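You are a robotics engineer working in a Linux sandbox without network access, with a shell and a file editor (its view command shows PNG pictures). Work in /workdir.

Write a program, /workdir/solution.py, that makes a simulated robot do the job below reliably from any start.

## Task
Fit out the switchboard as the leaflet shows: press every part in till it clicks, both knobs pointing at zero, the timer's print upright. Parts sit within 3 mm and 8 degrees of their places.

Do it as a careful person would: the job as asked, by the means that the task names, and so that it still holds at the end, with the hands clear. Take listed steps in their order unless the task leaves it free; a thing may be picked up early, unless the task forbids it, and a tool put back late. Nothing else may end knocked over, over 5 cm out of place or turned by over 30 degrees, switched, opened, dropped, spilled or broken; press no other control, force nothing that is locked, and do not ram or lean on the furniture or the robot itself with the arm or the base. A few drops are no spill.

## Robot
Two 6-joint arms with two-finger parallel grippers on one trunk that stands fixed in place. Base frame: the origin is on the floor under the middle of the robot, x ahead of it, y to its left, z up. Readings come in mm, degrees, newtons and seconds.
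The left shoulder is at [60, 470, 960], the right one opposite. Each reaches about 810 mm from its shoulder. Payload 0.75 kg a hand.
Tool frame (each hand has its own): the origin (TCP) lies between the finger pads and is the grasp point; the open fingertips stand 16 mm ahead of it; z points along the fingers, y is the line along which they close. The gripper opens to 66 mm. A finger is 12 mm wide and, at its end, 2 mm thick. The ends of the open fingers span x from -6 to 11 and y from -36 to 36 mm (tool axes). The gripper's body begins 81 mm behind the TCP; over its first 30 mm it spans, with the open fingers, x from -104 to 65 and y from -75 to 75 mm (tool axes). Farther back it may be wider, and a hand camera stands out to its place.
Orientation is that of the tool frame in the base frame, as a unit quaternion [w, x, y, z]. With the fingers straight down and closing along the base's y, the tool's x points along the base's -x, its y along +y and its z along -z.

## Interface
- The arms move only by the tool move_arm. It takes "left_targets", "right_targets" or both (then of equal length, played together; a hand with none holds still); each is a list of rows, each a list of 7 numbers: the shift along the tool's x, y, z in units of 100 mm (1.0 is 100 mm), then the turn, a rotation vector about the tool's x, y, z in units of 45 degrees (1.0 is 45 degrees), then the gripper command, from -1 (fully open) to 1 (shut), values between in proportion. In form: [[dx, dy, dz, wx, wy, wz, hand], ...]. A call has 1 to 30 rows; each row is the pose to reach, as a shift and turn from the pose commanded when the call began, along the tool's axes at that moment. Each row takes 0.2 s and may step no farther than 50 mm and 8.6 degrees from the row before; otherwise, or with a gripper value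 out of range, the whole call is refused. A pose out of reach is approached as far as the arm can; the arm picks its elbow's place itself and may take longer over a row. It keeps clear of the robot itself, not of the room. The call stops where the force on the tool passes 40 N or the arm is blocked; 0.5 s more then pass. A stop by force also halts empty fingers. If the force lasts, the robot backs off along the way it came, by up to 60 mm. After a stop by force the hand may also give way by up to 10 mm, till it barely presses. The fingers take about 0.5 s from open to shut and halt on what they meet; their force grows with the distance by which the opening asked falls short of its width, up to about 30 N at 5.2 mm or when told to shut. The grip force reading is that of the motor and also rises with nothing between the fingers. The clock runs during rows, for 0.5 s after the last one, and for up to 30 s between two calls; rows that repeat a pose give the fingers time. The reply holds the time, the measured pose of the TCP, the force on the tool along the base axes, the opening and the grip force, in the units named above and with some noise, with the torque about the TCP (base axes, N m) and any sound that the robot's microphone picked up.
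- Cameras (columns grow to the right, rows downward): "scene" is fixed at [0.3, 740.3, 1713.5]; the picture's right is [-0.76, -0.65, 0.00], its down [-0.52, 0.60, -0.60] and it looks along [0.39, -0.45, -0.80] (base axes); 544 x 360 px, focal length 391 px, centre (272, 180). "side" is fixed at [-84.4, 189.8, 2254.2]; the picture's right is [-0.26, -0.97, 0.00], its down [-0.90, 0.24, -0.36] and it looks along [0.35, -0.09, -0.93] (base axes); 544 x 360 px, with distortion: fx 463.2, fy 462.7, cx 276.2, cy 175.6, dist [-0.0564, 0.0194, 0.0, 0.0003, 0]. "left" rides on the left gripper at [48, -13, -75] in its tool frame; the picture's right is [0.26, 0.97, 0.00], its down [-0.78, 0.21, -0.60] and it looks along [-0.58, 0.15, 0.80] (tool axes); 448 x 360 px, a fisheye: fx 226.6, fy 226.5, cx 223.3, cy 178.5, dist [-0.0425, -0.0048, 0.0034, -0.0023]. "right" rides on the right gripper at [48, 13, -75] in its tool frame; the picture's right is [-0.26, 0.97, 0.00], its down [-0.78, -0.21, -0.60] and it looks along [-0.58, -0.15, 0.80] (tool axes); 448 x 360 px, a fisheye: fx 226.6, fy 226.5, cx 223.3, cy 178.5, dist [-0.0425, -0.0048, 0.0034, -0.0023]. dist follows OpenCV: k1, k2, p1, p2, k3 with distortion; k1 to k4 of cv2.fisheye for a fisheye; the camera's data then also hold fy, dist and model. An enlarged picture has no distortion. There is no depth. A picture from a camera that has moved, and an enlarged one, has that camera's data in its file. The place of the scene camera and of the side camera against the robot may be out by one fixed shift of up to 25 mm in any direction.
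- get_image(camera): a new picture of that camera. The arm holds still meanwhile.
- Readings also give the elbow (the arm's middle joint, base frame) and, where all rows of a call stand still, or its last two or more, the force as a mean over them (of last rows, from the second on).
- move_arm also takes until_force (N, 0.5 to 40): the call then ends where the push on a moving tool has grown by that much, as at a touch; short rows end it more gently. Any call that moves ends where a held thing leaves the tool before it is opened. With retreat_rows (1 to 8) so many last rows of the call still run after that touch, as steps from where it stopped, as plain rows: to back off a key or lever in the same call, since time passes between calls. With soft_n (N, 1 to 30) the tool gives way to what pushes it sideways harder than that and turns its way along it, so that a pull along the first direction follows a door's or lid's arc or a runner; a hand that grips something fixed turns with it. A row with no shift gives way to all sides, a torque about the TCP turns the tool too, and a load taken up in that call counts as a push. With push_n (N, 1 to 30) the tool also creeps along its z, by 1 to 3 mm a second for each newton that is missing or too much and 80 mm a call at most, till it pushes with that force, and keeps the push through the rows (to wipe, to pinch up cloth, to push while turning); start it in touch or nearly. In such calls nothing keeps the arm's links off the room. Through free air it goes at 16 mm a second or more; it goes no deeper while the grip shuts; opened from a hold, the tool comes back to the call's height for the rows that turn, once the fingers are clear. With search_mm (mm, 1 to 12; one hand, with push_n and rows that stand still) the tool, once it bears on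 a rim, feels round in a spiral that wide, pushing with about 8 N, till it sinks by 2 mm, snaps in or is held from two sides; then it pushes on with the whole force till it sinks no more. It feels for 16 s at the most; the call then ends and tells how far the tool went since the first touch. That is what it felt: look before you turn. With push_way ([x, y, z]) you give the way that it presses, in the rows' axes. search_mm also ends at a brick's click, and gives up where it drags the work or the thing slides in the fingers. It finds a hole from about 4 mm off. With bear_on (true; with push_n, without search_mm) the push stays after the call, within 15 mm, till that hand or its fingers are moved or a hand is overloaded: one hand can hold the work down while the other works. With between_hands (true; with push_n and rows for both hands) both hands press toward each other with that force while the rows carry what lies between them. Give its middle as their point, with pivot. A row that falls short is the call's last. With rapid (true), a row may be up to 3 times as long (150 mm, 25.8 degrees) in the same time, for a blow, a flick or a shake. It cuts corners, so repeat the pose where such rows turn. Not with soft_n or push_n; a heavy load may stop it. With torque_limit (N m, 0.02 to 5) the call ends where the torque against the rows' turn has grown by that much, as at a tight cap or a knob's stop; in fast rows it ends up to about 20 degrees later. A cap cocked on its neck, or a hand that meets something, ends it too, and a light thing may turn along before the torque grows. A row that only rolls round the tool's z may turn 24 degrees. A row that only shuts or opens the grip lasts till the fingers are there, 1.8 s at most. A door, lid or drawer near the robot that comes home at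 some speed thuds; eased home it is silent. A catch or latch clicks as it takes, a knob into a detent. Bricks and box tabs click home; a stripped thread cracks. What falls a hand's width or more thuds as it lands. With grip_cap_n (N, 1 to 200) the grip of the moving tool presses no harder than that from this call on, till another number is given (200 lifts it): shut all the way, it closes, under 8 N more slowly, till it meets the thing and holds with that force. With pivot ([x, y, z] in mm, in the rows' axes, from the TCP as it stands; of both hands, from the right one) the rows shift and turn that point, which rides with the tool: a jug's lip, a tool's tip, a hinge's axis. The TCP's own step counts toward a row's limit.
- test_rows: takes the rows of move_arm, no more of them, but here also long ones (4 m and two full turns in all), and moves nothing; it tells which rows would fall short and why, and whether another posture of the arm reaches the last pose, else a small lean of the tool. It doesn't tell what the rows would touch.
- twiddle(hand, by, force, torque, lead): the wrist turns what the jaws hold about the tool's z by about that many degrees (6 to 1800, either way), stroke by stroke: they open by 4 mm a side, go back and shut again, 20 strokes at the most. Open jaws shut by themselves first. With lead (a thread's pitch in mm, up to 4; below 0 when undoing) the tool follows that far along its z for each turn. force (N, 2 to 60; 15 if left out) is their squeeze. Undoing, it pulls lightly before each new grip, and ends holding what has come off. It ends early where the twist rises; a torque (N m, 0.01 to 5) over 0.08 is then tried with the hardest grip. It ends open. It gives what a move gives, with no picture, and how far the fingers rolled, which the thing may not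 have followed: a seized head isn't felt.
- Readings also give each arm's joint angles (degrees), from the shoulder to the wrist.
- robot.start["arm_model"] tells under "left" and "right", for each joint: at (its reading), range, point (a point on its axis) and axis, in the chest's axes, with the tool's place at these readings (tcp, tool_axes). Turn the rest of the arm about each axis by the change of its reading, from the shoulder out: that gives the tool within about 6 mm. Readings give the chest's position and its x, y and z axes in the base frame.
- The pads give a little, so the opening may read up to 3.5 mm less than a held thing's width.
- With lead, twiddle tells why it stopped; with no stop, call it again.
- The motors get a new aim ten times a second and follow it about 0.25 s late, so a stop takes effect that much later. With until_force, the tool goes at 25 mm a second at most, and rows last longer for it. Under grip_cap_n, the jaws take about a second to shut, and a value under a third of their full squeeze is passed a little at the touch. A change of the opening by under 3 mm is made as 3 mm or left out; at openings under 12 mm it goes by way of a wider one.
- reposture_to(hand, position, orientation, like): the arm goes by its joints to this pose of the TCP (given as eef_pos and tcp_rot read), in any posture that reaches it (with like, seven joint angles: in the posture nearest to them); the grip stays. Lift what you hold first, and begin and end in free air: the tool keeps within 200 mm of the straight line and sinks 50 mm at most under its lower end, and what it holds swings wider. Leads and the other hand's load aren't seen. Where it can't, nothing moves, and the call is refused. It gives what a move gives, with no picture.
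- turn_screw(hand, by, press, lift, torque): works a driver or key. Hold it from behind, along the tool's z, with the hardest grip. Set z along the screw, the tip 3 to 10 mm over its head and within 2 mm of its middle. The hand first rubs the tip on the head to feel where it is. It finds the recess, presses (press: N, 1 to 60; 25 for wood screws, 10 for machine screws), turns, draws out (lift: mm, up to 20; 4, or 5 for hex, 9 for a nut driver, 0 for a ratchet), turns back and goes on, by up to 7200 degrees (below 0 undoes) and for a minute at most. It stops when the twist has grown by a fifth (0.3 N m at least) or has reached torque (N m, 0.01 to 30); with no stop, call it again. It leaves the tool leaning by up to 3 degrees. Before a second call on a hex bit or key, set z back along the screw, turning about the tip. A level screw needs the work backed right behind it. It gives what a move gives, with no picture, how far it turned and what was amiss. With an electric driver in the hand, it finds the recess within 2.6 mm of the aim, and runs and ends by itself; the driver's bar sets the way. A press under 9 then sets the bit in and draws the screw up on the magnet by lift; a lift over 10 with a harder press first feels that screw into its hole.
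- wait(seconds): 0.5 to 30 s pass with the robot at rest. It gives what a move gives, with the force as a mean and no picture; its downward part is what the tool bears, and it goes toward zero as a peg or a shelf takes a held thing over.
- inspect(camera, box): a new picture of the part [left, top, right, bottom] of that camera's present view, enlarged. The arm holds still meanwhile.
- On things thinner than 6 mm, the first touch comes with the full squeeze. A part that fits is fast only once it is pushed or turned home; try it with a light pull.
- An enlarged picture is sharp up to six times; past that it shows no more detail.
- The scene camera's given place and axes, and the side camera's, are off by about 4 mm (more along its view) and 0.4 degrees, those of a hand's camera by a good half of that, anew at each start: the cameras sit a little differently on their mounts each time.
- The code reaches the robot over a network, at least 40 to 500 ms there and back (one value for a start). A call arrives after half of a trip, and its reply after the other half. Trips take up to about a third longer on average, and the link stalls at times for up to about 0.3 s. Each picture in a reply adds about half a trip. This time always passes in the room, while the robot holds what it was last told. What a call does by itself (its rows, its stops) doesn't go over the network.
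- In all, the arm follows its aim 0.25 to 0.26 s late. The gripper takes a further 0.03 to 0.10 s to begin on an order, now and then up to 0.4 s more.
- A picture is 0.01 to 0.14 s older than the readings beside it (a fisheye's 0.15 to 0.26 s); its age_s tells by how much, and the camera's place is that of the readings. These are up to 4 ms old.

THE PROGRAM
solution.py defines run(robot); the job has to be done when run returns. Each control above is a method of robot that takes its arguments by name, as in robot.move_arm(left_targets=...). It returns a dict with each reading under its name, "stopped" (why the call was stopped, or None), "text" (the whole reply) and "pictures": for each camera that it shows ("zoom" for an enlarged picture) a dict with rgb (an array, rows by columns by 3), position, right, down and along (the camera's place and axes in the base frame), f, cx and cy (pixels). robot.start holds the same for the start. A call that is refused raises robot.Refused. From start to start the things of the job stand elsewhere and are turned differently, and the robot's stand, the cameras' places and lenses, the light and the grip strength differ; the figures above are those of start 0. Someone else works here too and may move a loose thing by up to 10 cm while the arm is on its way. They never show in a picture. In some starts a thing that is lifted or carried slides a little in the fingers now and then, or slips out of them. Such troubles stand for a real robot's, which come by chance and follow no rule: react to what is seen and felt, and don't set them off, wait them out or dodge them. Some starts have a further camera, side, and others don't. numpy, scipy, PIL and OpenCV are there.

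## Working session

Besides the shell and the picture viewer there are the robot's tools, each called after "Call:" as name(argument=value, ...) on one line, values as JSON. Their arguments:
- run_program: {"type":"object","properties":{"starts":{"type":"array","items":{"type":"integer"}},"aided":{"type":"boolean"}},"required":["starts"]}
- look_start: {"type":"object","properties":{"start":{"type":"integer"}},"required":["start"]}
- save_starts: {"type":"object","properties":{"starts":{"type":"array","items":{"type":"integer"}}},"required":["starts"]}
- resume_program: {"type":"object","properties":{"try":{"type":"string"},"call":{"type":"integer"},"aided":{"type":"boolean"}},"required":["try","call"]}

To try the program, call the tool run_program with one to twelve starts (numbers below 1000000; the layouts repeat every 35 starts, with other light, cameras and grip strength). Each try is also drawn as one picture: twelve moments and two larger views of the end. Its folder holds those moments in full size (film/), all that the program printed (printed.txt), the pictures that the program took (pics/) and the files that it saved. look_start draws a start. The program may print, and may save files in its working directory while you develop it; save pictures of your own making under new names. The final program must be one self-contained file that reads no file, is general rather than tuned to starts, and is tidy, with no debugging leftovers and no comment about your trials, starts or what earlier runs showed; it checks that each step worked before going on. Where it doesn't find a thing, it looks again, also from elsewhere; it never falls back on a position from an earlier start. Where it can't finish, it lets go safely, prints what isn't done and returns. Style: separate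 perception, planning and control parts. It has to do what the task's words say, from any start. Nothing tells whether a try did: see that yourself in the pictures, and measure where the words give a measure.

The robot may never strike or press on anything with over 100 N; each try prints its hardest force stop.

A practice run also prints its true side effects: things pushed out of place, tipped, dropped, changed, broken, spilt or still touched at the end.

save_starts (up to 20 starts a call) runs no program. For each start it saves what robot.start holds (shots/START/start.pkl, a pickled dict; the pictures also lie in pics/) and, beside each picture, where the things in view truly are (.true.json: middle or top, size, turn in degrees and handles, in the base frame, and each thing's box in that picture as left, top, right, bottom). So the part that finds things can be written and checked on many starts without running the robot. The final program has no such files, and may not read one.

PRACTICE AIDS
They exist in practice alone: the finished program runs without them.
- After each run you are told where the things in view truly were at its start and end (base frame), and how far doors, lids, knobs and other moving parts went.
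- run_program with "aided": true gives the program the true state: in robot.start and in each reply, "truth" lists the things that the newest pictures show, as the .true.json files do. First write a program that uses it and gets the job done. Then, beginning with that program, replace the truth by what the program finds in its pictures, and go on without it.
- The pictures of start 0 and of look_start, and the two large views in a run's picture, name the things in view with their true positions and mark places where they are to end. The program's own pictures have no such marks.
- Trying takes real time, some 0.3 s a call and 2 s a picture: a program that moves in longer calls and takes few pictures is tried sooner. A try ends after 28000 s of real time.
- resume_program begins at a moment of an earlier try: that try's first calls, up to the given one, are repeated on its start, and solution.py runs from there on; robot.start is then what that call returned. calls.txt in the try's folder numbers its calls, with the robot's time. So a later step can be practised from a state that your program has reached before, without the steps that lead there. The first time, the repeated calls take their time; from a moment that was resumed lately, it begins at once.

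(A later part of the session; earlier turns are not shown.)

View /workdir/runs/023_start1/film.png

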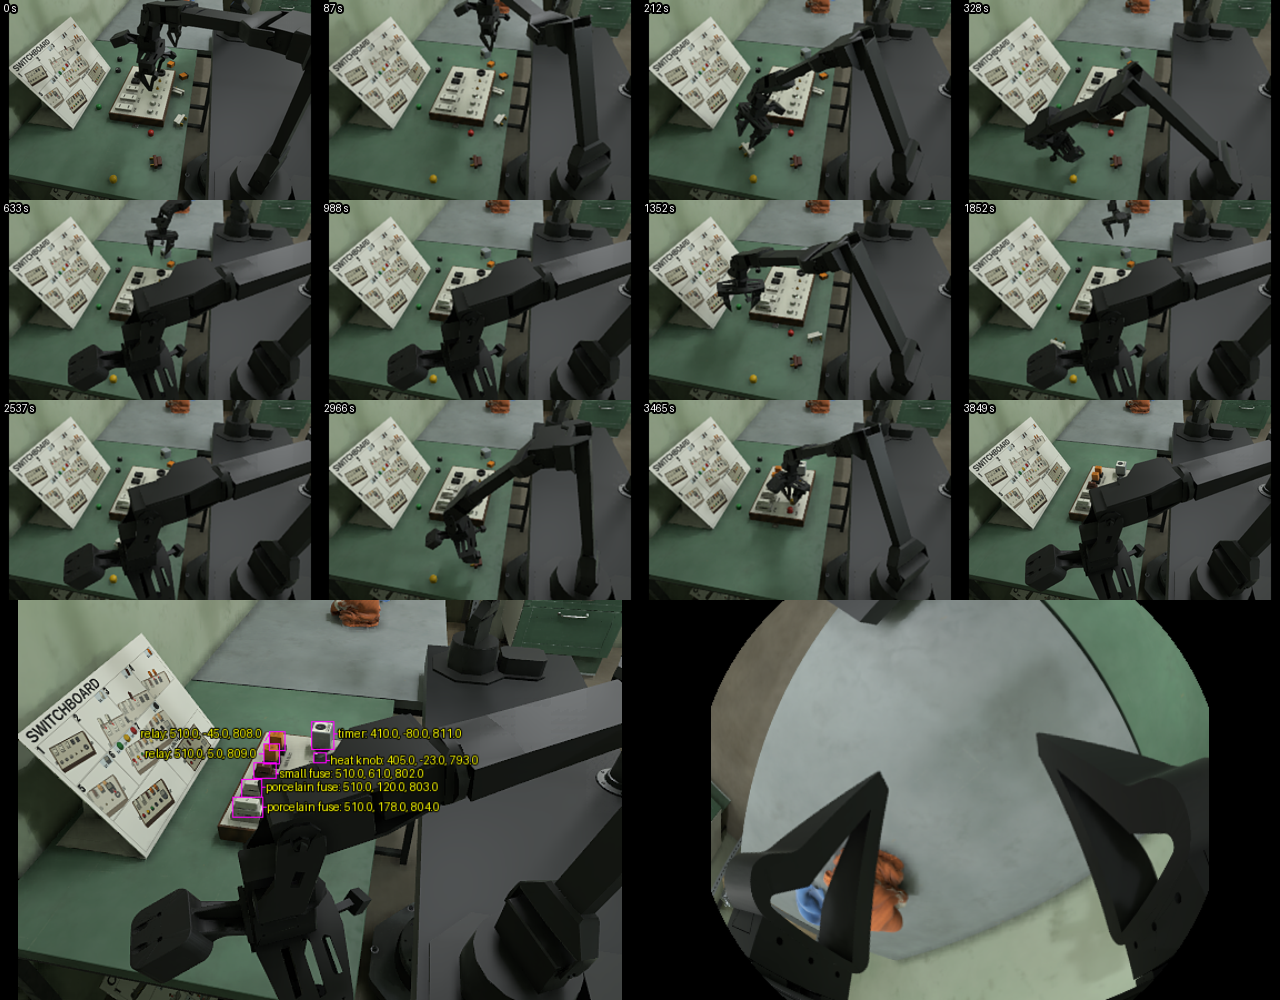

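```bash
cd /workdir && cat sheet.py lg.py && python sheet.py runs/023_start1 17 18 19 20 21 22 23 24 && cat src/d_models.py
```

```text
import sys
from tools import *
d=glob.glob('runs/'+sys.argv[1]+'*')[-1] if not os.path.isdir(sys.argv[1]) else sys.argv[1]
ns=[int(x) for x in sys.argv[2:]]
fs=[f'{d}/d{n:03d}.jpg' for n in ns]
ims=[rd(f) for f in fs if os.path.exists(f)]
montage(ims,min(4,len(ims)),'v/a.png',1 if len(ims)<=8 else .7)
import sys
from tools import *
np.set_printoptions(precision=1,suppress=True,linewidth=200)
d=glob.glob('runs/'+sys.argv[1]+'*')[-1]; st,log=runlog(d); side=sys.argv[2]
for i in range(int(sys.argv[3]),int(sys.argv[4])+1):
    n,t,k,r,_=log[i-1]
    if not isinstance(r,dict): print(i,n,t,r); continue
    if side+'_eef_pos' not in r: print(i,n); continue
    extra=[l for l in r['text'].split('\n') if not l.startswith(('left_','right_','time','chest','left joints','right joints'))]
    print(i,n[:4],len(k.get(side+'_targets',[])),r[side+'_eef_pos'],'q',np.delete(r[side+'_joint angles'],2),'F',r[side+'_contact_force'],'op',r[side+'_opening'],*[e[:230] for e in extra])
# ======================================================================================
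# The things of the job.  The board's frame lies in the middle of its face, x away from
# the robot.  A part's frame lies where it bears on its seat, with the board's axes.
# ======================================================================================

TABLE_HEIGHT = 740.0
TABLE = ((-195, 430), (-455, 455))      # the table top round the board, which is bolted to it
DECK = ((-200, 200), (-900, 900), (0, 845))     # the robot's own, with some room to spare
BOARD_SIZE = (220, 340, 40)
SOCKET_HEIGHT = 13.7
# y, length, width, distance of the slots from the middle, slot's size
SOCKETS = ((135, 66, 30, 18, (3.9, 17.2)), (75, 66, 30, 18, (3.9, 17.2)), (15, 52, 26, 13, (3.9, 13.2)),
           (-40, 38, 28, 9, (3.5, 18)), (-90, 38, 28, 9, (3.5, 18)))
SOCKET_ROW, POST_ROW = 55, -50
LAMPS, SHAFTS, RING = (135, 87, 39), (-12, -68), (-45, -125)


def board_shape():
    length, width, height = BOARD_SIZE
    boxes = [((0, 0, -height / 2 - 0.3), (length, width, height), 3)]
    patches = [((0, 0, 0), (length - 12, width - 12), -1)]
    cylinders, dots = [(*RING, 20.9, 0, SOCKET_HEIGHT, 0.5)], []
    for y, length, width, apart, slot in SOCKETS:
        boxes.append(((SOCKET_ROW, y, SOCKET_HEIGHT / 2), (length, width, SOCKET_HEIGHT), 0.3))
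        patches += [((SOCKET_ROW + side * apart, y, SOCKET_HEIGHT), slot, 1) for side in (-1, 1)]
    for y in LAMPS:
        cylinders += [(POST_ROW, y, 13, 0, 2.8, 1.2), (POST_ROW, y, 8, 2.8, 14, 3)]
    for y in SHAFTS:
        cylinders += [(POST_ROW, y, 6.9, 0, 2.7, 1.2), (POST_ROW, y, 2.9, 2.7, 14, 1.5)]
        dots += [((POST_ROW + 19.05 * np.cos(a), y + 19.05 * np.sin(a), 0), 1.0, 1)
                 for a in np.radians(np.arange(45, 360, 45))]
    return Shape(boxes, cylinders, patches, dots, spacing=2.5)


BOARD = board_shape()
BOARD_BLOCK = Shape([((0, 0, -BOARD_SIZE[2] / 2), BOARD_SIZE, 0.1)])


LEAFLET_SIZE, LEAFLET_LEAN = (420, 297), 27.0
# The leaflet's frame lies in the middle of its bottom edge, z up its face
LEAFLET = Shape([((0, 0, LEAFLET_SIZE[1] / 2), (2, *LEAFLET_SIZE), 0.1)])


def leaflet_solids(leaflet, wider=0.0):
    """The leaflet and the prop behind it, in strips."""
    width, height = LEAFLET_SIZE
    top = apply(leaflet, [0, 0, height])
    strips = [apply(leaflet, [(0, side * (width / 2 + wider), z) for side in (-1, 1) for z in (low, low + 11)])
              for low in range(0, height, 11)]
    return strips + [np.r_[strips[-1], strips[-1] + 2 * (top - leaflet[:3, 3]) * [1, 1, 0]]]


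UPRIGHT, UPSIDE_DOWN = np.eye(4), turn("x", 180)
ON_FLANK = [turn("x", -90), turn("x", 90)]
TIPPED = [turn("x", -100.6), turn("x", 100.6)]      # a fuse on its flank, its top sunk to the table
ON_END = [turn("z", 90) @ turn("y", 90), turn("z", 90) @ turn("y", -90)]


class Kind:
    """A sort of part.

    tint: its colour against the table's (see Tints); body: which of its solids have that colour;
    plug: how far it travels from the mouth of its seat till it is home; period: the turn about its
    axis after which it looks the same, 0 for any; holds: where the fingers may take it, each as a
    pose with y along their closing, and the width there; stances: how it may be put down.
    """

    def __init__(self, name, shape, tint, body, plug, period, holds, stances):
        self.name, self.shape, self.tint, self.body = name, shape, tint, body
        self.plug, self.period = plug, period
        self.holds, self.stances = holds, stances
        self.round = not shape.boxes
        self.bottom, self.top = shape.corners[:, 2].min(), shape.corners[:, 2].max()
        self.middle = np.array([0, 0, (self.bottom + self.top) / 2])
        self.radius = np.linalg.norm(shape.corners - self.middle, axis=1).max()
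        self.girth = np.median(np.ptp(np.concatenate([shape.solids[i] for i in body]), axis=0))


def across(height, direction, width):
    return shift(0, 0, height) @ turn("z", direction - 90), width


def endwise(x, bottom, top):
    return shift(x, 0, (bottom + top) / 2) @ turn("x", 90), top - bottom


def all_round(height, width, top):
    return [across(height, direction, width) for direction in range(0, 180, 15)] + [endwise(0, 0, top)]


def bladed(name, tint, coloured, base, body, blade, apart, holds, stances):
    """A part with a base, a body on it and two blades under it; base and body end in their rounding."""
    boxes = [((0, 0, base[2] / 2), base[:3], base[3]), ((0, 0, base[2] + body[2] / 2), body[:3], body[3])]
    boxes += [((side * apart, 0, -blade[2] / 2), blade, 0.1) for side in (-1, 1)]
    top = base[2] + body[2]
    holds = holds + [endwise(0, 0, top)] + [endwise(side * apart, -blade[2], top) for side in (-1, 1)]
    return Kind(name, Shape(boxes, spacing=1.5), tint, coloured, blade[2], 180, holds, stances)


def lens(colour, tint):
    shape = Shape(cylinders=[(0, 0, 11.5, 0, 19.2, 6.6)], spacing=1.5)
    return Kind(colour + " lens", shape, tint, (0,), 10, 0, all_round(10.5, 23, 19.2), [UPRIGHT, ON_FLANK[0]])


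PORCELAIN_FUSE = bladed("porcelain fuse", (0.21, 0.1, 0.72), (0, 1), (58, 24, 12, 3), (46, 18, 16, 3), (2.5, 16, 12), 18,
                        [across(9.5, 0, 58), across(23, 0, 46), across(10, 90, 24), across(22, 90, 18)],
                        [UPRIGHT] + TIPPED + ON_FLANK)
SMALL_FUSE = bladed("small fuse", (0.63, -0.11, -0.5), (0, 1), (44, 20, 12, 3), (32, 14, 16, 3), (2.5, 12, 12), 13,
                    [across(9.5, 0, 44), across(23, 0, 32), across(10, 90, 20), across(22, 90, 14)],
                    [UPRIGHT] + TIPPED + ON_FLANK)
RELAY = bladed("relay", (0.66, -0.69, 0.08), (1,), (30, 23, 4.3, 0.6), (29, 22, 31.7, 2), (2, 17, 8), 9,
               [across(height, *way) for height in (15, 25) for way in ((0, 29), (90, 22))],
               [UPRIGHT] + ON_FLANK + ON_END)
TIMER_CASE, TIMER_PLUG = ((0, 0, 22.5), (45, 44.5, 45), 2.7), (0, 0, 11.6, -10.5, 0, 0.1)
TIMER = Kind("timer", Shape([TIMER_CASE], [TIMER_PLUG], spacing=1.5), (0.15, 0.15, 0.35), (0,), 10.5, 360,
             [across(22, 0, 45), across(22, 90, 45), endwise(0, -10.5, 45)], [UPRIGHT] + ON_FLANK + ON_END)
CUBE = Shape([TIMER_CASE])
CUBE_TURNS = [pose(TIMER_CASE[0], axes) @ inverse(pose(TIMER_CASE[0]))
              for axes in Rotation.create_group("O").as_matrix()]
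PLUG_AND_DIAL = Shape(cylinders=[TIMER_PLUG], discs=[((4.2, 0, 45.2), 12.7, 1)], spacing=1.0)
RED_LENS = lens("red", (1.3, -0.06, -0.3))
YELLOW_LENS = lens("yellow", (0.4, -1.3, 0.05))
GREEN_LENS = lens("green", (-0.73, -0.54, -0.3))
POINTER = [((6.05, 0, 19.9), (10, 2.4), -1)]
POINTER_SHAPE = Shape(patches=POINTER, spacing=0.7)
KNOB = Kind("knob", Shape(cylinders=[(0, 0, 13.4, 0, 12, 1.2), (0, 0, 12.55, 1, 19.5, 0.2)],
                          patches=POINTER, spacing=1.5), (0.17, 0.11, -0.75), (0, 1), 11, 360,
            all_round(11, 27.5, 19.5), [UPRIGHT, ON_FLANK[0]])

# What the leaflet asks for, in its order: each seat's kind of part and its pose on the board
SEATS = [(kind, shift(SOCKET_ROW, socket[0], SOCKET_HEIGHT))
         for kind, socket in zip((PORCELAIN_FUSE, PORCELAIN_FUSE, SMALL_FUSE, RELAY, RELAY), SOCKETS)]
SEATS += [(TIMER, shift(*RING, SOCKET_HEIGHT))]
SEATS += [(kind, shift(POST_ROW, y, 5)) for kind, y in zip((RED_LENS, YELLOW_LENS, GREEN_LENS), LAMPS)]
SEATS += [(KNOB, shift(POST_ROW, y, 3)) for y in SHAFTS]
KINDS = list(dict.fromkeys(kind for kind, _ in SEATS))


def resting(kind, x, y, attitude):
    """The pose of a part that rests in some attitude with its middle over (x, y)."""
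    return grounded(kind, shift(x, y, 0) @ attitude @ pose(-kind.middle))


def grounded(kind, T):
    """A part's pose, raised or lowered till the part rests on the table."""
    return shift(0, 0, TABLE_HEIGHT - apply(T, kind.shape.corners)[:, 2].min()) @ T


class Part:
    """One part: its pose, and whether its marks have still to be seen.

    Once it is plugged in: its seat, its place (the pose on the board that it is to have), and whether it is home.
    """

    def __init__(self, kind, at, doubtful=False):
        self.kind, self.at, self.doubtful = kind, at, doubtful
        self.seat, self.place, self.home = None, None, False

    @property
    def middle(self):
        return apply(self.at, self.kind.middle)

    def solids(self):
        return [apply(self.at, solid) for solid in self.kind.shape.solids]


class Bench:
    """What is known of the things on the table."""

    def __init__(self, calibration):
        self.calibration, self.leaflet, self.parts = calibration, None, []

    @property
    def board(self):
        return self.calibration.board()

    def fixtures(self):
        """The robot's deck, the board, the wall, and the leaflet or all the room that it might take."""
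        board = self.board
        wall = list(itertools.product((TABLE[0][1] - 10, 900), (-900, 900), (0, 900)))
        if self.leaflet is None:
            leaflet = leaflet_solids(board @ shift(130, 0, -BOARD_SIZE[2]) @ turn("y", LEAFLET_LEAN), 140)
        else:
            leaflet = leaflet_solids(self.leaflet)
        deck = np.array(list(itertools.product(*DECK)), float)
        return [apply(board, solid) for solid in BOARD.solids + [wall]] + leaflet + [deck]

    def hides(self, eye, points, grow=0.0):
        """Which of the points lie behind the board or the leaflet, seen from eye."""
        screens = [(BOARD_BLOCK, self.board)] + [(LEAFLET, self.leaflet)] * (self.leaflet is not None)
        return np.any([shape.hides(apply(inverse(T), eye), apply(inverse(T), points), grow) for shape, T in screens], 0)

    def solids(self, without=()):
        return self.fixtures() + [solid for part in self.parts if part not in without for solid in part.solids()]

    def distance(self, points, without=None):
        """How far each point is from the table and from what stands on it."""
        things = [(BOARD, self.board)] + [(LEAFLET, self.leaflet)] * (self.leaflet is not None)
        things += [(part.kind.shape, part.at) for part in self.parts if part is not without
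                   and np.linalg.norm(points - part.middle, axis=-1).min() < 60]
        return np.min([shape.distance(apply(inverse(T), points)) for shape, T in things]
                      + [points[..., 2] - TABLE_HEIGHT + 3], axis=0)
```

View /workdir/v/a.png

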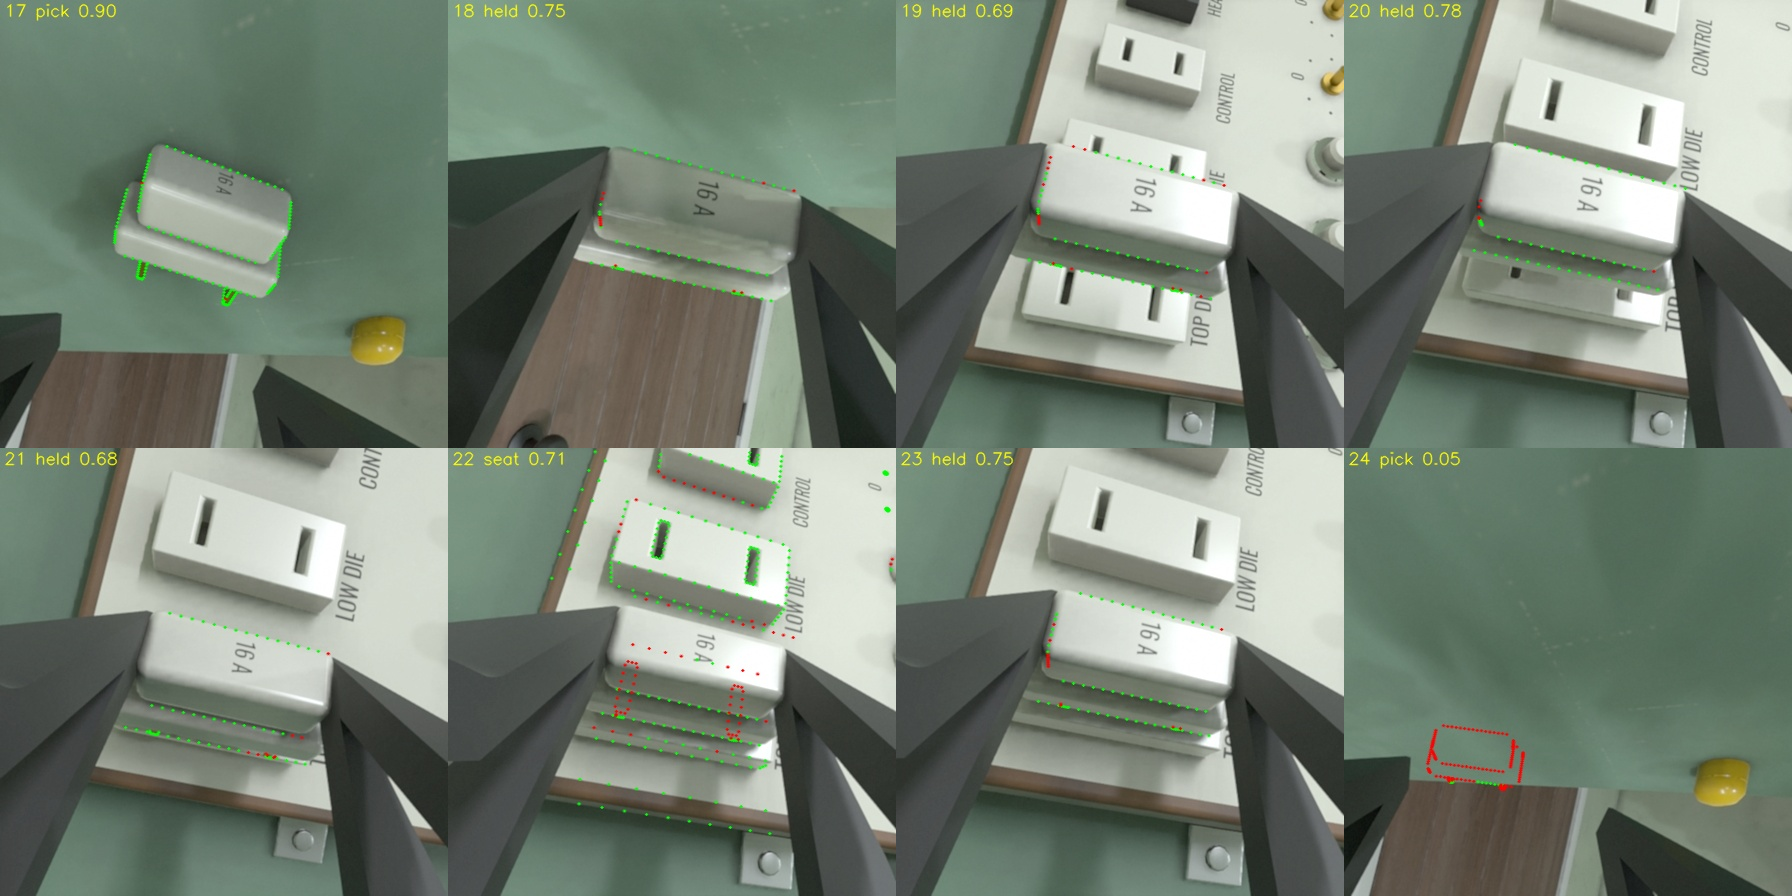

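```bash
cd /workdir && cat src/c_view.py src/e_find.py
```

```text
class View:
    """One picture with its lens and its camera's pose."""

    def __init__(self, picture):
        self.rgb = np.asarray(picture["rgb"])
        self.model, self.dist = picture.get("model"), picture.get("dist")
        self.focal = np.array([picture["f"], picture.get("fy", picture["f"])], float)
        self.centre = np.array([picture["cx"], picture["cy"]], float) - 0.5
        axes = np.array([picture["right"], picture["down"], picture["along"]], float).T
        self.pose = pose(picture["position"], Rotation.from_matrix(axes).as_matrix())
        self.tone = cv2.GaussianBlur(self.rgb.astype(np.float32) / 255, (0, 0), 0.7)

    def pixels(self, points):
        """Pixels of points that are given in the camera's axes."""
        if self.model == "fisheye":
            r = np.maximum(np.hypot(points[:, 0], points[:, 1]), 1e-9)
            angle = np.minimum(np.arctan2(r, points[:, 2]), 1.4)
            bent = angle * (1 + sum(k * angle ** (2 * i + 2) for i, k in enumerate(self.dist)))
            flat = points[:, :2] * (bent / r)[:, None]
        else:
            flat = points[:, :2] / np.maximum(points[:, 2:], 1e-3)
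            if self.dist is not None:
                k1, k2, p1, p2, k3 = self.dist
                x, y = flat.T
                r2 = np.minimum(x * x + y * y, 2.0)
                flat = flat * (1 + r2 * (k1 + r2 * (k2 + r2 * k3)))[:, None] + np.c_[
                    2 * p1 * x * y + p2 * (r2 + 2 * x * x), p1 * (r2 + 2 * y * y) + 2 * p2 * x * y]
        return flat * self.focal + self.centre

    def shows(self, points, border=3):
        """Which points (camera's axes) fall inside the picture."""
        uv = self.pixels(points)
        size = np.array(self.rgb.shape[1::-1])
        inside = ((uv > border) & (uv < size - 1 - border)).all(1) & (points[:, 2] > 10)
        if self.model == "fisheye":
            inside &= np.linalg.norm(uv - self.centre, axis=1) < 0.495 * size[0] - border
        return inside

    def sample(self, image, uv):
        uv = uv.astype(np.float32)
        return cv2.remap(image, uv[..., 0], uv[..., 1], cv2.INTER_LINEAR, borderMode=cv2.BORDER_REPLICATE)


class EdgeMatch:
    """The edges of a picture that lie near a shape's outline, for one guess of its pose."""

    def __init__(self, view, shape, seen_at, reach, covered=None):
        eye = inverse(seen_at)[:3, 3]
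        points, tangents, outward, kind, seen = shape.outline(eye)
        self.index = np.flatnonzero(seen & view.shows(apply(seen_at, points)))
        self.index = self.index[~shape.hides(eye, points[self.index], grow=-0.15)]
        if covered is not None and len(self.index):
            self.index = self.index[~covered(apply(seen_at, points[self.index]))]
        points, tangents, outward, kind = (a[self.index] for a in (points, tangents, outward, kind))
        self.points, self.kind, self.view, self.seen_at = points, kind, view, seen_at
        self.count = len(points)
        if not self.count:
            return
        self.uv = self._pixels(points)
        along = unit(self._pixels(points + 0.1 * tangents) - self.uv)
        self.normal = along[:, ::-1] * [1, -1]
        outward = self._pixels(points + 0.1 * outward) - self.uv
        self.normal *= np.where((outward * self.normal).sum(1) < 0, -1, 1)[:, None]
        self._find_edges(along, int(np.ceil(reach)) + 1)
        self.slope = np.stack([((self._pixels(apply(step_pose(0.01 * e), points)) - self.uv)
                                * self.normal).sum(1) / 0.01 for e in np.eye(6)], 1)

    def _pixels(self, points):
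        return self.view.pixels(apply(self.seen_at, points))

    def _find_edges(self, along, reach):
        steps = np.arange(-reach - 0.5, reach + 1)
        line = self.uv[:, None] + steps[None, :, None] * self.normal[:, None]
        profile = sum(self.view.sample(self.view.tone, line + s * along[:, None]) for s in (-1.5, 0, 1.5)) / 3
        change = np.diff(profile, axis=1) / np.sqrt(4 * profile.mean((1, 2), keepdims=True) + 0.1)
        grey = change.mean(2)
        hue = np.linalg.norm(change - grey[..., None], axis=2)
        response = np.where(self.kind[:, None] == 2, np.maximum(grey, 0), np.hypot(grey, 1.5 * hue))
        before, middle, after = response[:, :-2], response[:, 1:-1], response[:, 2:]
        peak = (middle > before) & (middle >= after)
        strength = np.where(peak, middle ** 2 / (middle ** 2 + 0.015 ** 2), 0)
        offset = np.arange(1 - reach, reach) + np.clip(
            0.5 * (before - after) / np.minimum(before - 2 * middle + after, -1e-9), -0.5, 0.5)
        best = np.argsort(-np.where(peak, middle, 0), axis=1)[:, :4]
        self.offset = np.take_along_axis(offset, best, 1)
        self.strength = np.take_along_axis(strength, best, 1)

    def pull(self, step, sigma):
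        """Each point's offset to its edge and its weight, once the shape has moved by step."""
        miss = self.offset - (self.slope @ step)[:, None]
        weight = self.strength * np.exp(-0.5 * (miss / sigma) ** 2)
        total = weight.sum(1)
        offset = (weight * self.offset).sum(1) / np.maximum(total, 1e-12)
        return offset, total / (total + 0.15) * np.where(self.kind == 1, 0.4, 1.0)

    def support(self, sigma=1.0):
        """The share of the outline that lies on an edge."""
        if not self.count:
            return 0.0
        near = (self.strength * np.exp(-0.5 * (self.offset / sigma) ** 2)).max(1)
        return np.average(near, weights=np.where(self.kind == 1, 0.3, 1.0))


def fit_shape(sights, shape, guess, slack, reaches=(10, 5, 3, 2)):
    """Lay a shape's outline on the edges in some pictures.

    sights: (view, camera's pose, covered) each; slack: how far the guess may be off, along and about
    the shape's own axes.  Gives the pose, the share of outline found and the pose's spread.
    """
    T, prior = guess, np.diag(1 / np.asarray(slack, float) ** 2)
    normal = prior
    for reach in reaches:
        matches = [EdgeMatch(view, shape, inverse(camera) @ T, reach, covered)
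                   for view, camera, covered in sights]
        matches = [m for m in matches if m.count]
        moved, step = pose_step(inverse(guess) @ T), np.zeros(6)
        for sigma in np.geomspace(reach / 2, max(reach / 5, 0.7), 6):
            normal, rhs = prior.copy(), -prior @ moved
            for m in matches:
                offset, weight = m.pull(step, sigma)
                weighted = m.slope.T * weight / (2 * sigma) ** 2
                normal += weighted @ m.slope
                rhs += weighted @ offset
            step = np.linalg.solve(normal, rhs)
        T = T @ step_pose(step)
    matches = [EdgeMatch(view, shape, inverse(camera) @ T, 3, covered) for view, camera, covered in sights]
    count = sum(m.count for m in matches)
    support = sum(m.support() * m.count for m in matches) / count if count > 12 else 0.0
    return T, support, np.linalg.inv(normal)


def plan_view(view, camera, frame, half, scale, covered=None):
    """The picture laid on the xy plane of a frame (rows along x, columns along y), and where it is valid."""
    x, y = np.meshgrid(*(np.arange(-h, h + 1e-6, scale) for h in half), indexing="ij")
    points = apply(inverse(camera) @ frame, np.c_[x.ravel(), y.ravel(), 0 * x.ravel()])
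    valid = view.shows(points)
    if covered is not None:
        valid[valid] = ~covered(points[valid])
    return view.sample(view.tone, view.pixels(points).reshape(*x.shape, 2)), valid.reshape(x.shape)


def board_pattern(scale):
    """How light the board and the table round it look from above."""
    x, y = np.meshgrid(*(np.arange(-h, h + 1e-6, scale) for h in (130, 190)), indexing="ij")
    pattern = np.full(x.shape, 0.4, np.float32)
    pattern[(abs(x) < BOARD_SIZE[0] / 2 + 3) & (abs(y) < BOARD_SIZE[1] / 2 + 3)] = 0.2
    pattern[(abs(x) < BOARD_SIZE[0] / 2 - 6) & (abs(y) < BOARD_SIZE[1] / 2 - 6)] = 0.8
    for middle, length, width, _, _ in SOCKETS[3:]:
        pattern[(abs(x - SOCKET_ROW) < length / 2) & (abs(y - middle) < width / 2)] = -0.4
    pattern[np.hypot(x - RING[0], y - RING[1]) < 21] = -0.4
    return cv2.GaussianBlur(pattern, (0, 0), 1.0)


def search_board(view, camera, covered, lean):
    """The board's pose, with no guess of it; the camera may lean by some degrees more than it is said to."""
    scale, half = 5.0, (350, 450)
    pattern, found = board_pattern(scale), []
    leans = (-lean, 0, lean) if lean else (0,)
    for about_x, about_y, yaw in itertools.product(leans, leans, range(-30, 31, 6)):
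        eye = pose(camera[:3, 3])
        frame = (eye @ turn("x", about_x) @ turn("y", about_y) @ inverse(eye)
                 @ shift(480, 0, TABLE_HEIGHT + BOARD_SIZE[2]) @ turn("z", yaw))
        colour, valid = plan_view(view, camera, frame, half, scale, covered)
        valid = valid.astype(np.float32)
        light = colour.mean(2) * valid

        def total(image, weight):
            return cv2.matchTemplate(image, weight, cv2.TM_CCORR)

        ones = np.ones_like(pattern)
        count = np.maximum(total(valid, ones), 1)
        a, b = total(light, ones), total(valid, pattern)
        spread = (total(light ** 2, ones) - a * a / count) * (total(valid, pattern ** 2) - b * b / count)
        score = (total(light, pattern) - a * b / count) / np.sqrt(np.maximum(spread, 1.0))
        score *= np.minimum(count / pattern.size / 0.7, 1)
        _, best, _, (column, row) = cv2.minMaxLoc(score)
        at = (np.array([row, column]) + (np.array(pattern.shape) - 1) / 2) * scale - half
        found.append((best, frame @ shift(*at, 0)))
    found.sort(key=lambda f: -f[0])
    slack = (20, 20, 20, lean + 0.5, lean + 0.5, 6)
    fits = [fit_shape([(view, camera, covered)], BOARD, guess, slack, (10, 7, 5, 3, 2)) for _, guess in found[:5]]
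    return max(fits, key=lambda fit: fit[1])




class Tints:
    """A picture laid on a plane, in colours that are relative to the bare table's.

    tint has three channels, all logarithms: red over green, blue over green, and lightness.
    valid marks the points that have nothing but the table, or what lies on it, behind them.
    """

    def __init__(self, sight, bench, frame, half, scale):
        view, camera, covered = sight
        self.frame, self.half, self.scale, self.eye = frame, np.array(half), scale, camera[:3, 3]
        colour, self.valid = plan_view(view, camera, frame, half, scale, covered)
        ground = self.behind(np.argwhere(self.valid), TABLE_HEIGHT + 8)
        x, y, _ = apply(inverse(bench.board), ground).T
        on_table = (x > TABLE[0][0] - 8) & (x < TABLE[0][1]) & (y > TABLE[1][0] - 8) & (y < TABLE[1][1] + 8)
        self.valid[self.valid] = on_table & ~bench.hides(self.eye, ground, grow=5)
        log = np.log(colour + 0.12 * colour.mean(2, keepdims=True) + 0.01)
        tint = np.dstack([log[..., 0] - log[..., 1], log[..., 2] - log[..., 1], log.mean(2)])
        greenish = self.valid & (tint[..., 0] + tint[..., 1] < -0.28)
        bare = np.median(tint[greenish], axis=0) if greenish.any() else np.zeros(3)
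        weight = (greenish & (np.linalg.norm((tint - bare)[..., :2], axis=2) < 0.12)).astype(np.float32)

        def spread(image):
            return cv2.blur(cv2.blur(image, (int(70 / scale),) * 2), (int(70 / scale),) * 2)

        self.tint = tint - (spread(tint * weight[..., None]) + 0.01 * bare) / (spread(weight)[..., None] + 0.01)

    def behind(self, cells, height):
        """The points at some height that show in these cells (row, column)."""
        ray = apply(self.frame, np.c_[cells * self.scale - self.half, np.zeros(len(cells))]) - self.eye
        return self.eye + ray * ((height - self.eye[2]) / np.minimum(ray[:, 2:], -1e-3))

    def cells(self, points):
        eye, points = apply(inverse(self.frame), self.eye), apply(inverse(self.frame), points)
        return ((eye + (points - eye) * eye[2] / (eye[2] - points[:, 2:]))[:, :2] + self.half) / self.scale

    def unlike(self, tint):
        """How far each point is from a colour, in light or in shade."""
        hue, strength = np.array(tint[:2]), np.linalg.norm(tint[:2])
        fade = np.clip(self.tint[..., :2] @ hue / max(strength ** 2, 1e-6), 0.75, 1.25)
        off = np.linalg.norm(self.tint[..., :2] - fade[..., None] * hue, axis=2) / (0.055 + 0.1 * strength)
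        darker = tint[2] - self.tint[..., 2]
        return np.hypot(off, np.maximum(darker / 0.4, -darker / 0.2))

    def shows(self, kind):
        """From 0 to 1: whether each point has the colour of that kind of part and not the table's."""
        own = self.unlike(kind.tint)
        return np.clip(3.5 - own, 0, 1) * np.clip(0.5 + self.unlike((0, 0, 0)) - own, 0, 1) * self.valid


def whole_table(sight, bench):
    return Tints(sight, bench, bench.board @ shift(110, 0, 10 - BOARD_SIZE[2]), (320, 470), 2.5)


def find_leaflet(sights, bench):
    """The leaflet's pose and the share of its outline that is seen."""
    frame, half = bench.board @ shift(200, 0, -BOARD_SIZE[2]), (130, 450)
    pictures = [Tints(sight, bench, frame, half, 2.5) for sight in sights]
    white = sum(np.clip(p.tint[..., 2] - 0.3, -0.3, 0.3) * p.valid for p in pictures).astype(np.float32)
    x, y = np.meshgrid(np.arange(-50, 51, 2.5), np.arange(-250, 251, 2.5), indexing="ij")
    guesses = []
    for yaw in range(-9, 10, 3):
        behind = x + y * np.tan(np.radians(yaw))
        pattern = np.where((behind > 0) & (abs(y) < LEAFLET_SIZE[0] / 2), 1, -1) * (abs(behind) < 25)
        _, score, _, (column, row) = cv2.minMaxLoc(cv2.matchTemplate(white, pattern.astype(np.float32), cv2.TM_CCORR))
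        foot = np.array([row, column]) * 2.5 + (50, 250) - half
        guesses.append((score, frame @ shift(*foot, 0) @ turn("z", yaw) @ turn("y", LEAFLET_LEAN)))
    fits = [fit_shape(sights, LEAFLET, guess, (6, 15, 3, 0.7, 0.5, 2), (10, 7, 4, 3))
            for _, guess in sorted(guesses, key=lambda guess: -guess[0])[:3]]
    return max(fits, key=lambda fit: fit[1])[:2]


def spot_parts(tints, kinds):
    """(strength, kind, point) for each blot of a kind's colour and about its size, the best first."""
    spots = []
    for kind in kinds:
        size = int(round(kind.girth / tints.scale))
        shows = tints.shows(kind).astype(np.float32)
        wide = (3 * size,) * 2
        around = cv2.blur(shows, wide) / (cv2.blur(tints.valid.astype(np.float32), wide) + 0.01)
        strength = cv2.GaussianBlur(shows, (0, 0), size / 4) - 1.5 * around
        peaks = (strength > 0.25) & (strength == cv2.dilate(strength, np.ones((size + 1, size + 1))))
        spots += [(value, kind, point) for value, point
                  in zip(strength[peaks], tints.behind(np.argwhere(peaks), TABLE_HEIGHT + kind.girth / 2))]
    return sorted(spots, key=lambda spot: -spot[0])


class Closeup:
    """The evidence for one kind of part in a picture, round a point."""

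    def __init__(self, sight, bench, kind, point):
        self.sight, self.kind, self.point = sight, kind, point
        toward = unit(sight[1][:3, 3] - point)
        right = unit(np.cross(sight[1][:3, 1], toward))
        frame = pose(point, np.array([right, np.cross(toward, right), toward]).T)
        self.reach = int(kind.radius * 1.25) + 2
        self.tints = tints = Tints(sight, bench, frame, (self.reach + 25,) * 2, 1.0)
        self.own = tints.shows(kind)
        self.bare = np.clip(3 - tints.unlike((0, 0, -0.1)), 0, 1) * tints.valid * (1 - self.own)
        self.other = tints.valid - self.own - self.bare
        self.for_body = (self.own - self.bare - 0.3 * self.other).astype(np.float32)
        self.for_trim = (self.other - 0.5 * self.bare - 0.5 * self.own).astype(np.float32)

    def silhouette(self, T, size, corner=0):
        """Masks of the part's coloured body and of its other pieces."""
        image = np.zeros((size, size), np.uint8)
        solids = [(i, apply(T, solid)) for i, solid in enumerate(self.kind.shape.solids)]
        for i, solid in sorted(solids, key=lambda s: -np.linalg.norm(s[1].mean(0) - self.tints.eye)):
            cells = np.round((self.tints.cells(solid) - corner) * 16).astype(np.int32)
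            cv2.fillConvexPoly(image, cv2.convexHull(cells[:, ::-1].copy()), 1 if i in self.kind.body else 2, shift=4)
        return (image == 1).astype(np.float32), (image == 2).astype(np.float32)

    def guesses(self, attitudes):
        """Resting poses in these attitudes, each slid to where its silhouette fits best, the best first."""
        found = []
        for attitude in attitudes:
            T = resting(self.kind, 0, 0, attitude)
            height = apply(T, self.kind.middle)[2]
            start = self.tints.behind(self.tints.half[None], height)[0]
            body, trim = self.silhouette(shift(*start[:2], 0) @ T, 2 * self.reach + 1, 25)
            score = (cv2.matchTemplate(self.for_body, body, cv2.TM_CCORR)
                     + cv2.matchTemplate(self.for_trim, trim, cv2.TM_CCORR))
            _, best, _, (column, row) = cv2.minMaxLoc(score)
            middle = self.tints.behind(np.array([[row, column]]) + self.reach, height)[0]
            found.append((best, shift(*middle[:2], 0) @ T))
        return [T for _, T in sorted(found, key=lambda f: -f[0])]

    def overlap(self, T):
        """How well the silhouette and the colours in the picture agree, from 0 to 1."""
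        body, trim = self.silhouette(T, len(self.own))
        inside = body + trim
        agreed = (body * (self.own + 0.6 * self.other) + trim * (self.other + 0.3 * (self.bare + self.own))).sum()
        spilt = ((cv2.dilate(inside, np.ones((21, 21))) - inside) * (self.own + self.other)).sum()
        return agreed / (max((inside * self.tints.valid).sum(), 0.6 * inside.sum()) + spilt)

    def fit(self, guess):
        """The part's pose near a guess, and how well it fits, from 0 to 1."""
        level, pixel = abs(guess[2, :3]), self.sight[0].focal[0] / np.linalg.norm(self.point - self.tints.eye)
        slack = np.r_[4 - 2 * level, 0.7 + 6 * level]
        T = fit_shape([self.sight], self.kind.shape, guess, slack, (3 * pixel, 1.5 * pixel, 4))[0]
        T, support = fit_marked(self.sight, self.kind, T, slack)
        return T, np.sqrt(support * self.overlap(T))

    def locate(self):
        """The same with no guess: the part may rest in any way."""
        fits = [(T, quality * likely) for attitudes, likely in attitudes_of(self.kind)
                for T, quality in map(self.fit, self.guesses(attitudes)[:1 + len(attitudes) // 10])]
        return max(fits, key=lambda fit: fit[1])


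@functools.lru_cache(None)
def attitudes_of(kind):
    """The ways in which a part of that kind can rest, by stance, each with a weight for how likely it is."""
    period = 10 if kind.round else 90 if kind is TIMER else 180
    stances = [(UPRIGHT, period, 1.0 if kind.round else 0.95), (UPSIDE_DOWN, period, 0.9),
               (ON_FLANK[0], 360, 0.9 if kind.round else 1.0)]
    stances += [(ON_END[0], 360, 0.95)] * (kind is RELAY) + [(TIPPED[0], 360, 0.98)] * kind.name.endswith("fuse")
    return [([turn("z", yaw) @ stance for yaw in range(0, span, 10)], likely) for stance, span, likely in stances]


def settled_attitudes(kind, T):
    """The attitudes in which a part may have come to rest from a pose that is close to them."""
    attitude, up = pose(axes=T[:3, :3]), T[2, :3]
    return [attitude @ step_pose(np.r_[0, 0, 0, np.degrees(np.cross(stance[2, :3], up))])
            for stance in kind.stances if stance[2, :3] @ up > 0.96] or [attitude]


def read_pointer(sight, T):
    """The turn about its axis that brings a knob's pose in line with its pointer; None if that isn't seen."""
    view, camera, covered = sight
    if unit(apply(inverse(T), camera[:3, 3]) - (0, 0, KNOB.top))[2] < 0.2:
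        return None
    line, contrasts = np.array([(x, 0, 19.9) for x in range(3, 11)]), {}
    for angle in range(0, 360, 3):
        ends = [apply(inverse(camera) @ T @ turn("z", angle + half), line) for half in (0, 180)]
        light, dark = (view.sample(view.tone, view.pixels(end)[None]).mean() + 0.01 for end in ends)
        contrasts[angle] = np.log(light / dark) * all((view.shows(end) & ~covered(end)).mean() > 0.7 for end in ends)
    return max(contrasts, key=contrasts.get) if max(contrasts.values()) > 0.6 else None


def read_timer(sight, T):
    """The turn of the timer's cube that explains its plug and dial best, the evidence for that turn,
    and its lead over the next best.  The pose is left as it is unless the picture is against it."""
    view, camera, covered = covered_by(sight, CUBE, T, -0.3)
    scores = []
    for cube_turn in CUBE_TURNS:
        match, score = EdgeMatch(view, PLUG_AND_DIAL, inverse(camera) @ T @ cube_turn, 5, covered), 0.0
        if match.count:
            near = (match.strength ** 2 * np.exp(-0.125 * match.offset ** 2)).max(1)
            score = (near - 0.4) @ np.where(match.kind == 1, 0.3, 1.0)
        scores.append(score)
    best = np.argmax(np.array(scores) + [8 * np.allclose(cube_turn, UPRIGHT) for cube_turn in CUBE_TURNS])
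    return CUBE_TURNS[best], scores[best], scores[best] - np.delete(scores, best).max()


def marks_show(sight, kind, T):
    """Whether a sight leaves no doubt about how a part is turned."""
    if kind is KNOB:
        return read_pointer(sight, T) is not None
    return kind is not TIMER or read_timer(sight, T)[2] > 10


def fit_marked(sight, kind, T, slack):
    """The last step in fitting a part, which heeds its marks: the pose, and the share of outline found."""
    mend, trust = UPRIGHT, 1.0
    angle = read_pointer(sight, T) if kind is KNOB else None
    if angle is not None:
        guess = T @ turn("z", angle)
        pointer = fit_shape([sight], POINTER_SHAPE, guess, (1.5, 1.5, 0.1, 0.1, 0.1, 12), (8, 5, 3, 3))[0]
        mend, slack = turn("z", angle + pose_step(inverse(guess) @ pointer)[5]), np.r_[slack[:5], 0.05]
    if kind is TIMER:
        mend, evidence, _ = read_timer(sight, T)
        trust = np.interp(evidence, (-5, 3), (0.4, 1))
    T, support, _ = fit_shape([sight], kind.shape, T @ mend, (slack.reshape(2, 3) @ abs(mend[:3, :3])).ravel(), (4, 3))
    return T, support * trust


def fit_held(sight, kind, guess, closing):
    """The pose of a part in the fingers, which close along that axis of the part, and its share of outline found."""
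    slack = np.r_[3 - 1.5 * abs(closing), 1.2 + 4 * abs(closing)]
    starts = [pose(kind.middle) @ step_pose(np.r_[0, 0, 0, angle * closing]) @ pose(-kind.middle) for angle in (0, -8, 8)]
    starts += [shift(0, 0, z) for z in (-3, 3)]
    fits = [fit_shape([sight], kind.shape, guess @ start, slack, (20, 12, 8, 5, 3)) for start in starts]
    return fit_marked(sight, kind, max(fits, key=lambda fit: fit[1] - 0.004 * sum(gap(fit[0], guess)))[0], slack)


def fit_seated(sight, kind, goal):
    """The pose of a part that is more or less deep in its seat, and its share of outline found."""
    slack = np.array([0.8, 0.8, 3, 1.5, 1.5, 4])
    fits = [fit_shape([sight], kind.shape, goal @ shift(0, 0, z), slack, (14, 8, 5, 3)) for z in (0, 4, 8, 12)]
    return fit_marked(sight, kind, max(fits, key=lambda fit: fit[1])[0], np.ones(6))


def covered_by(sight, shape, T, grow=2.0):
    """The sight, less what a shape in that pose hides."""
    view, camera, covered = sight
    into = inverse(T) @ camera
    return view, camera, lambda points: covered(points) | shape.hides(into[:3, 3], apply(into, points), grow)
```

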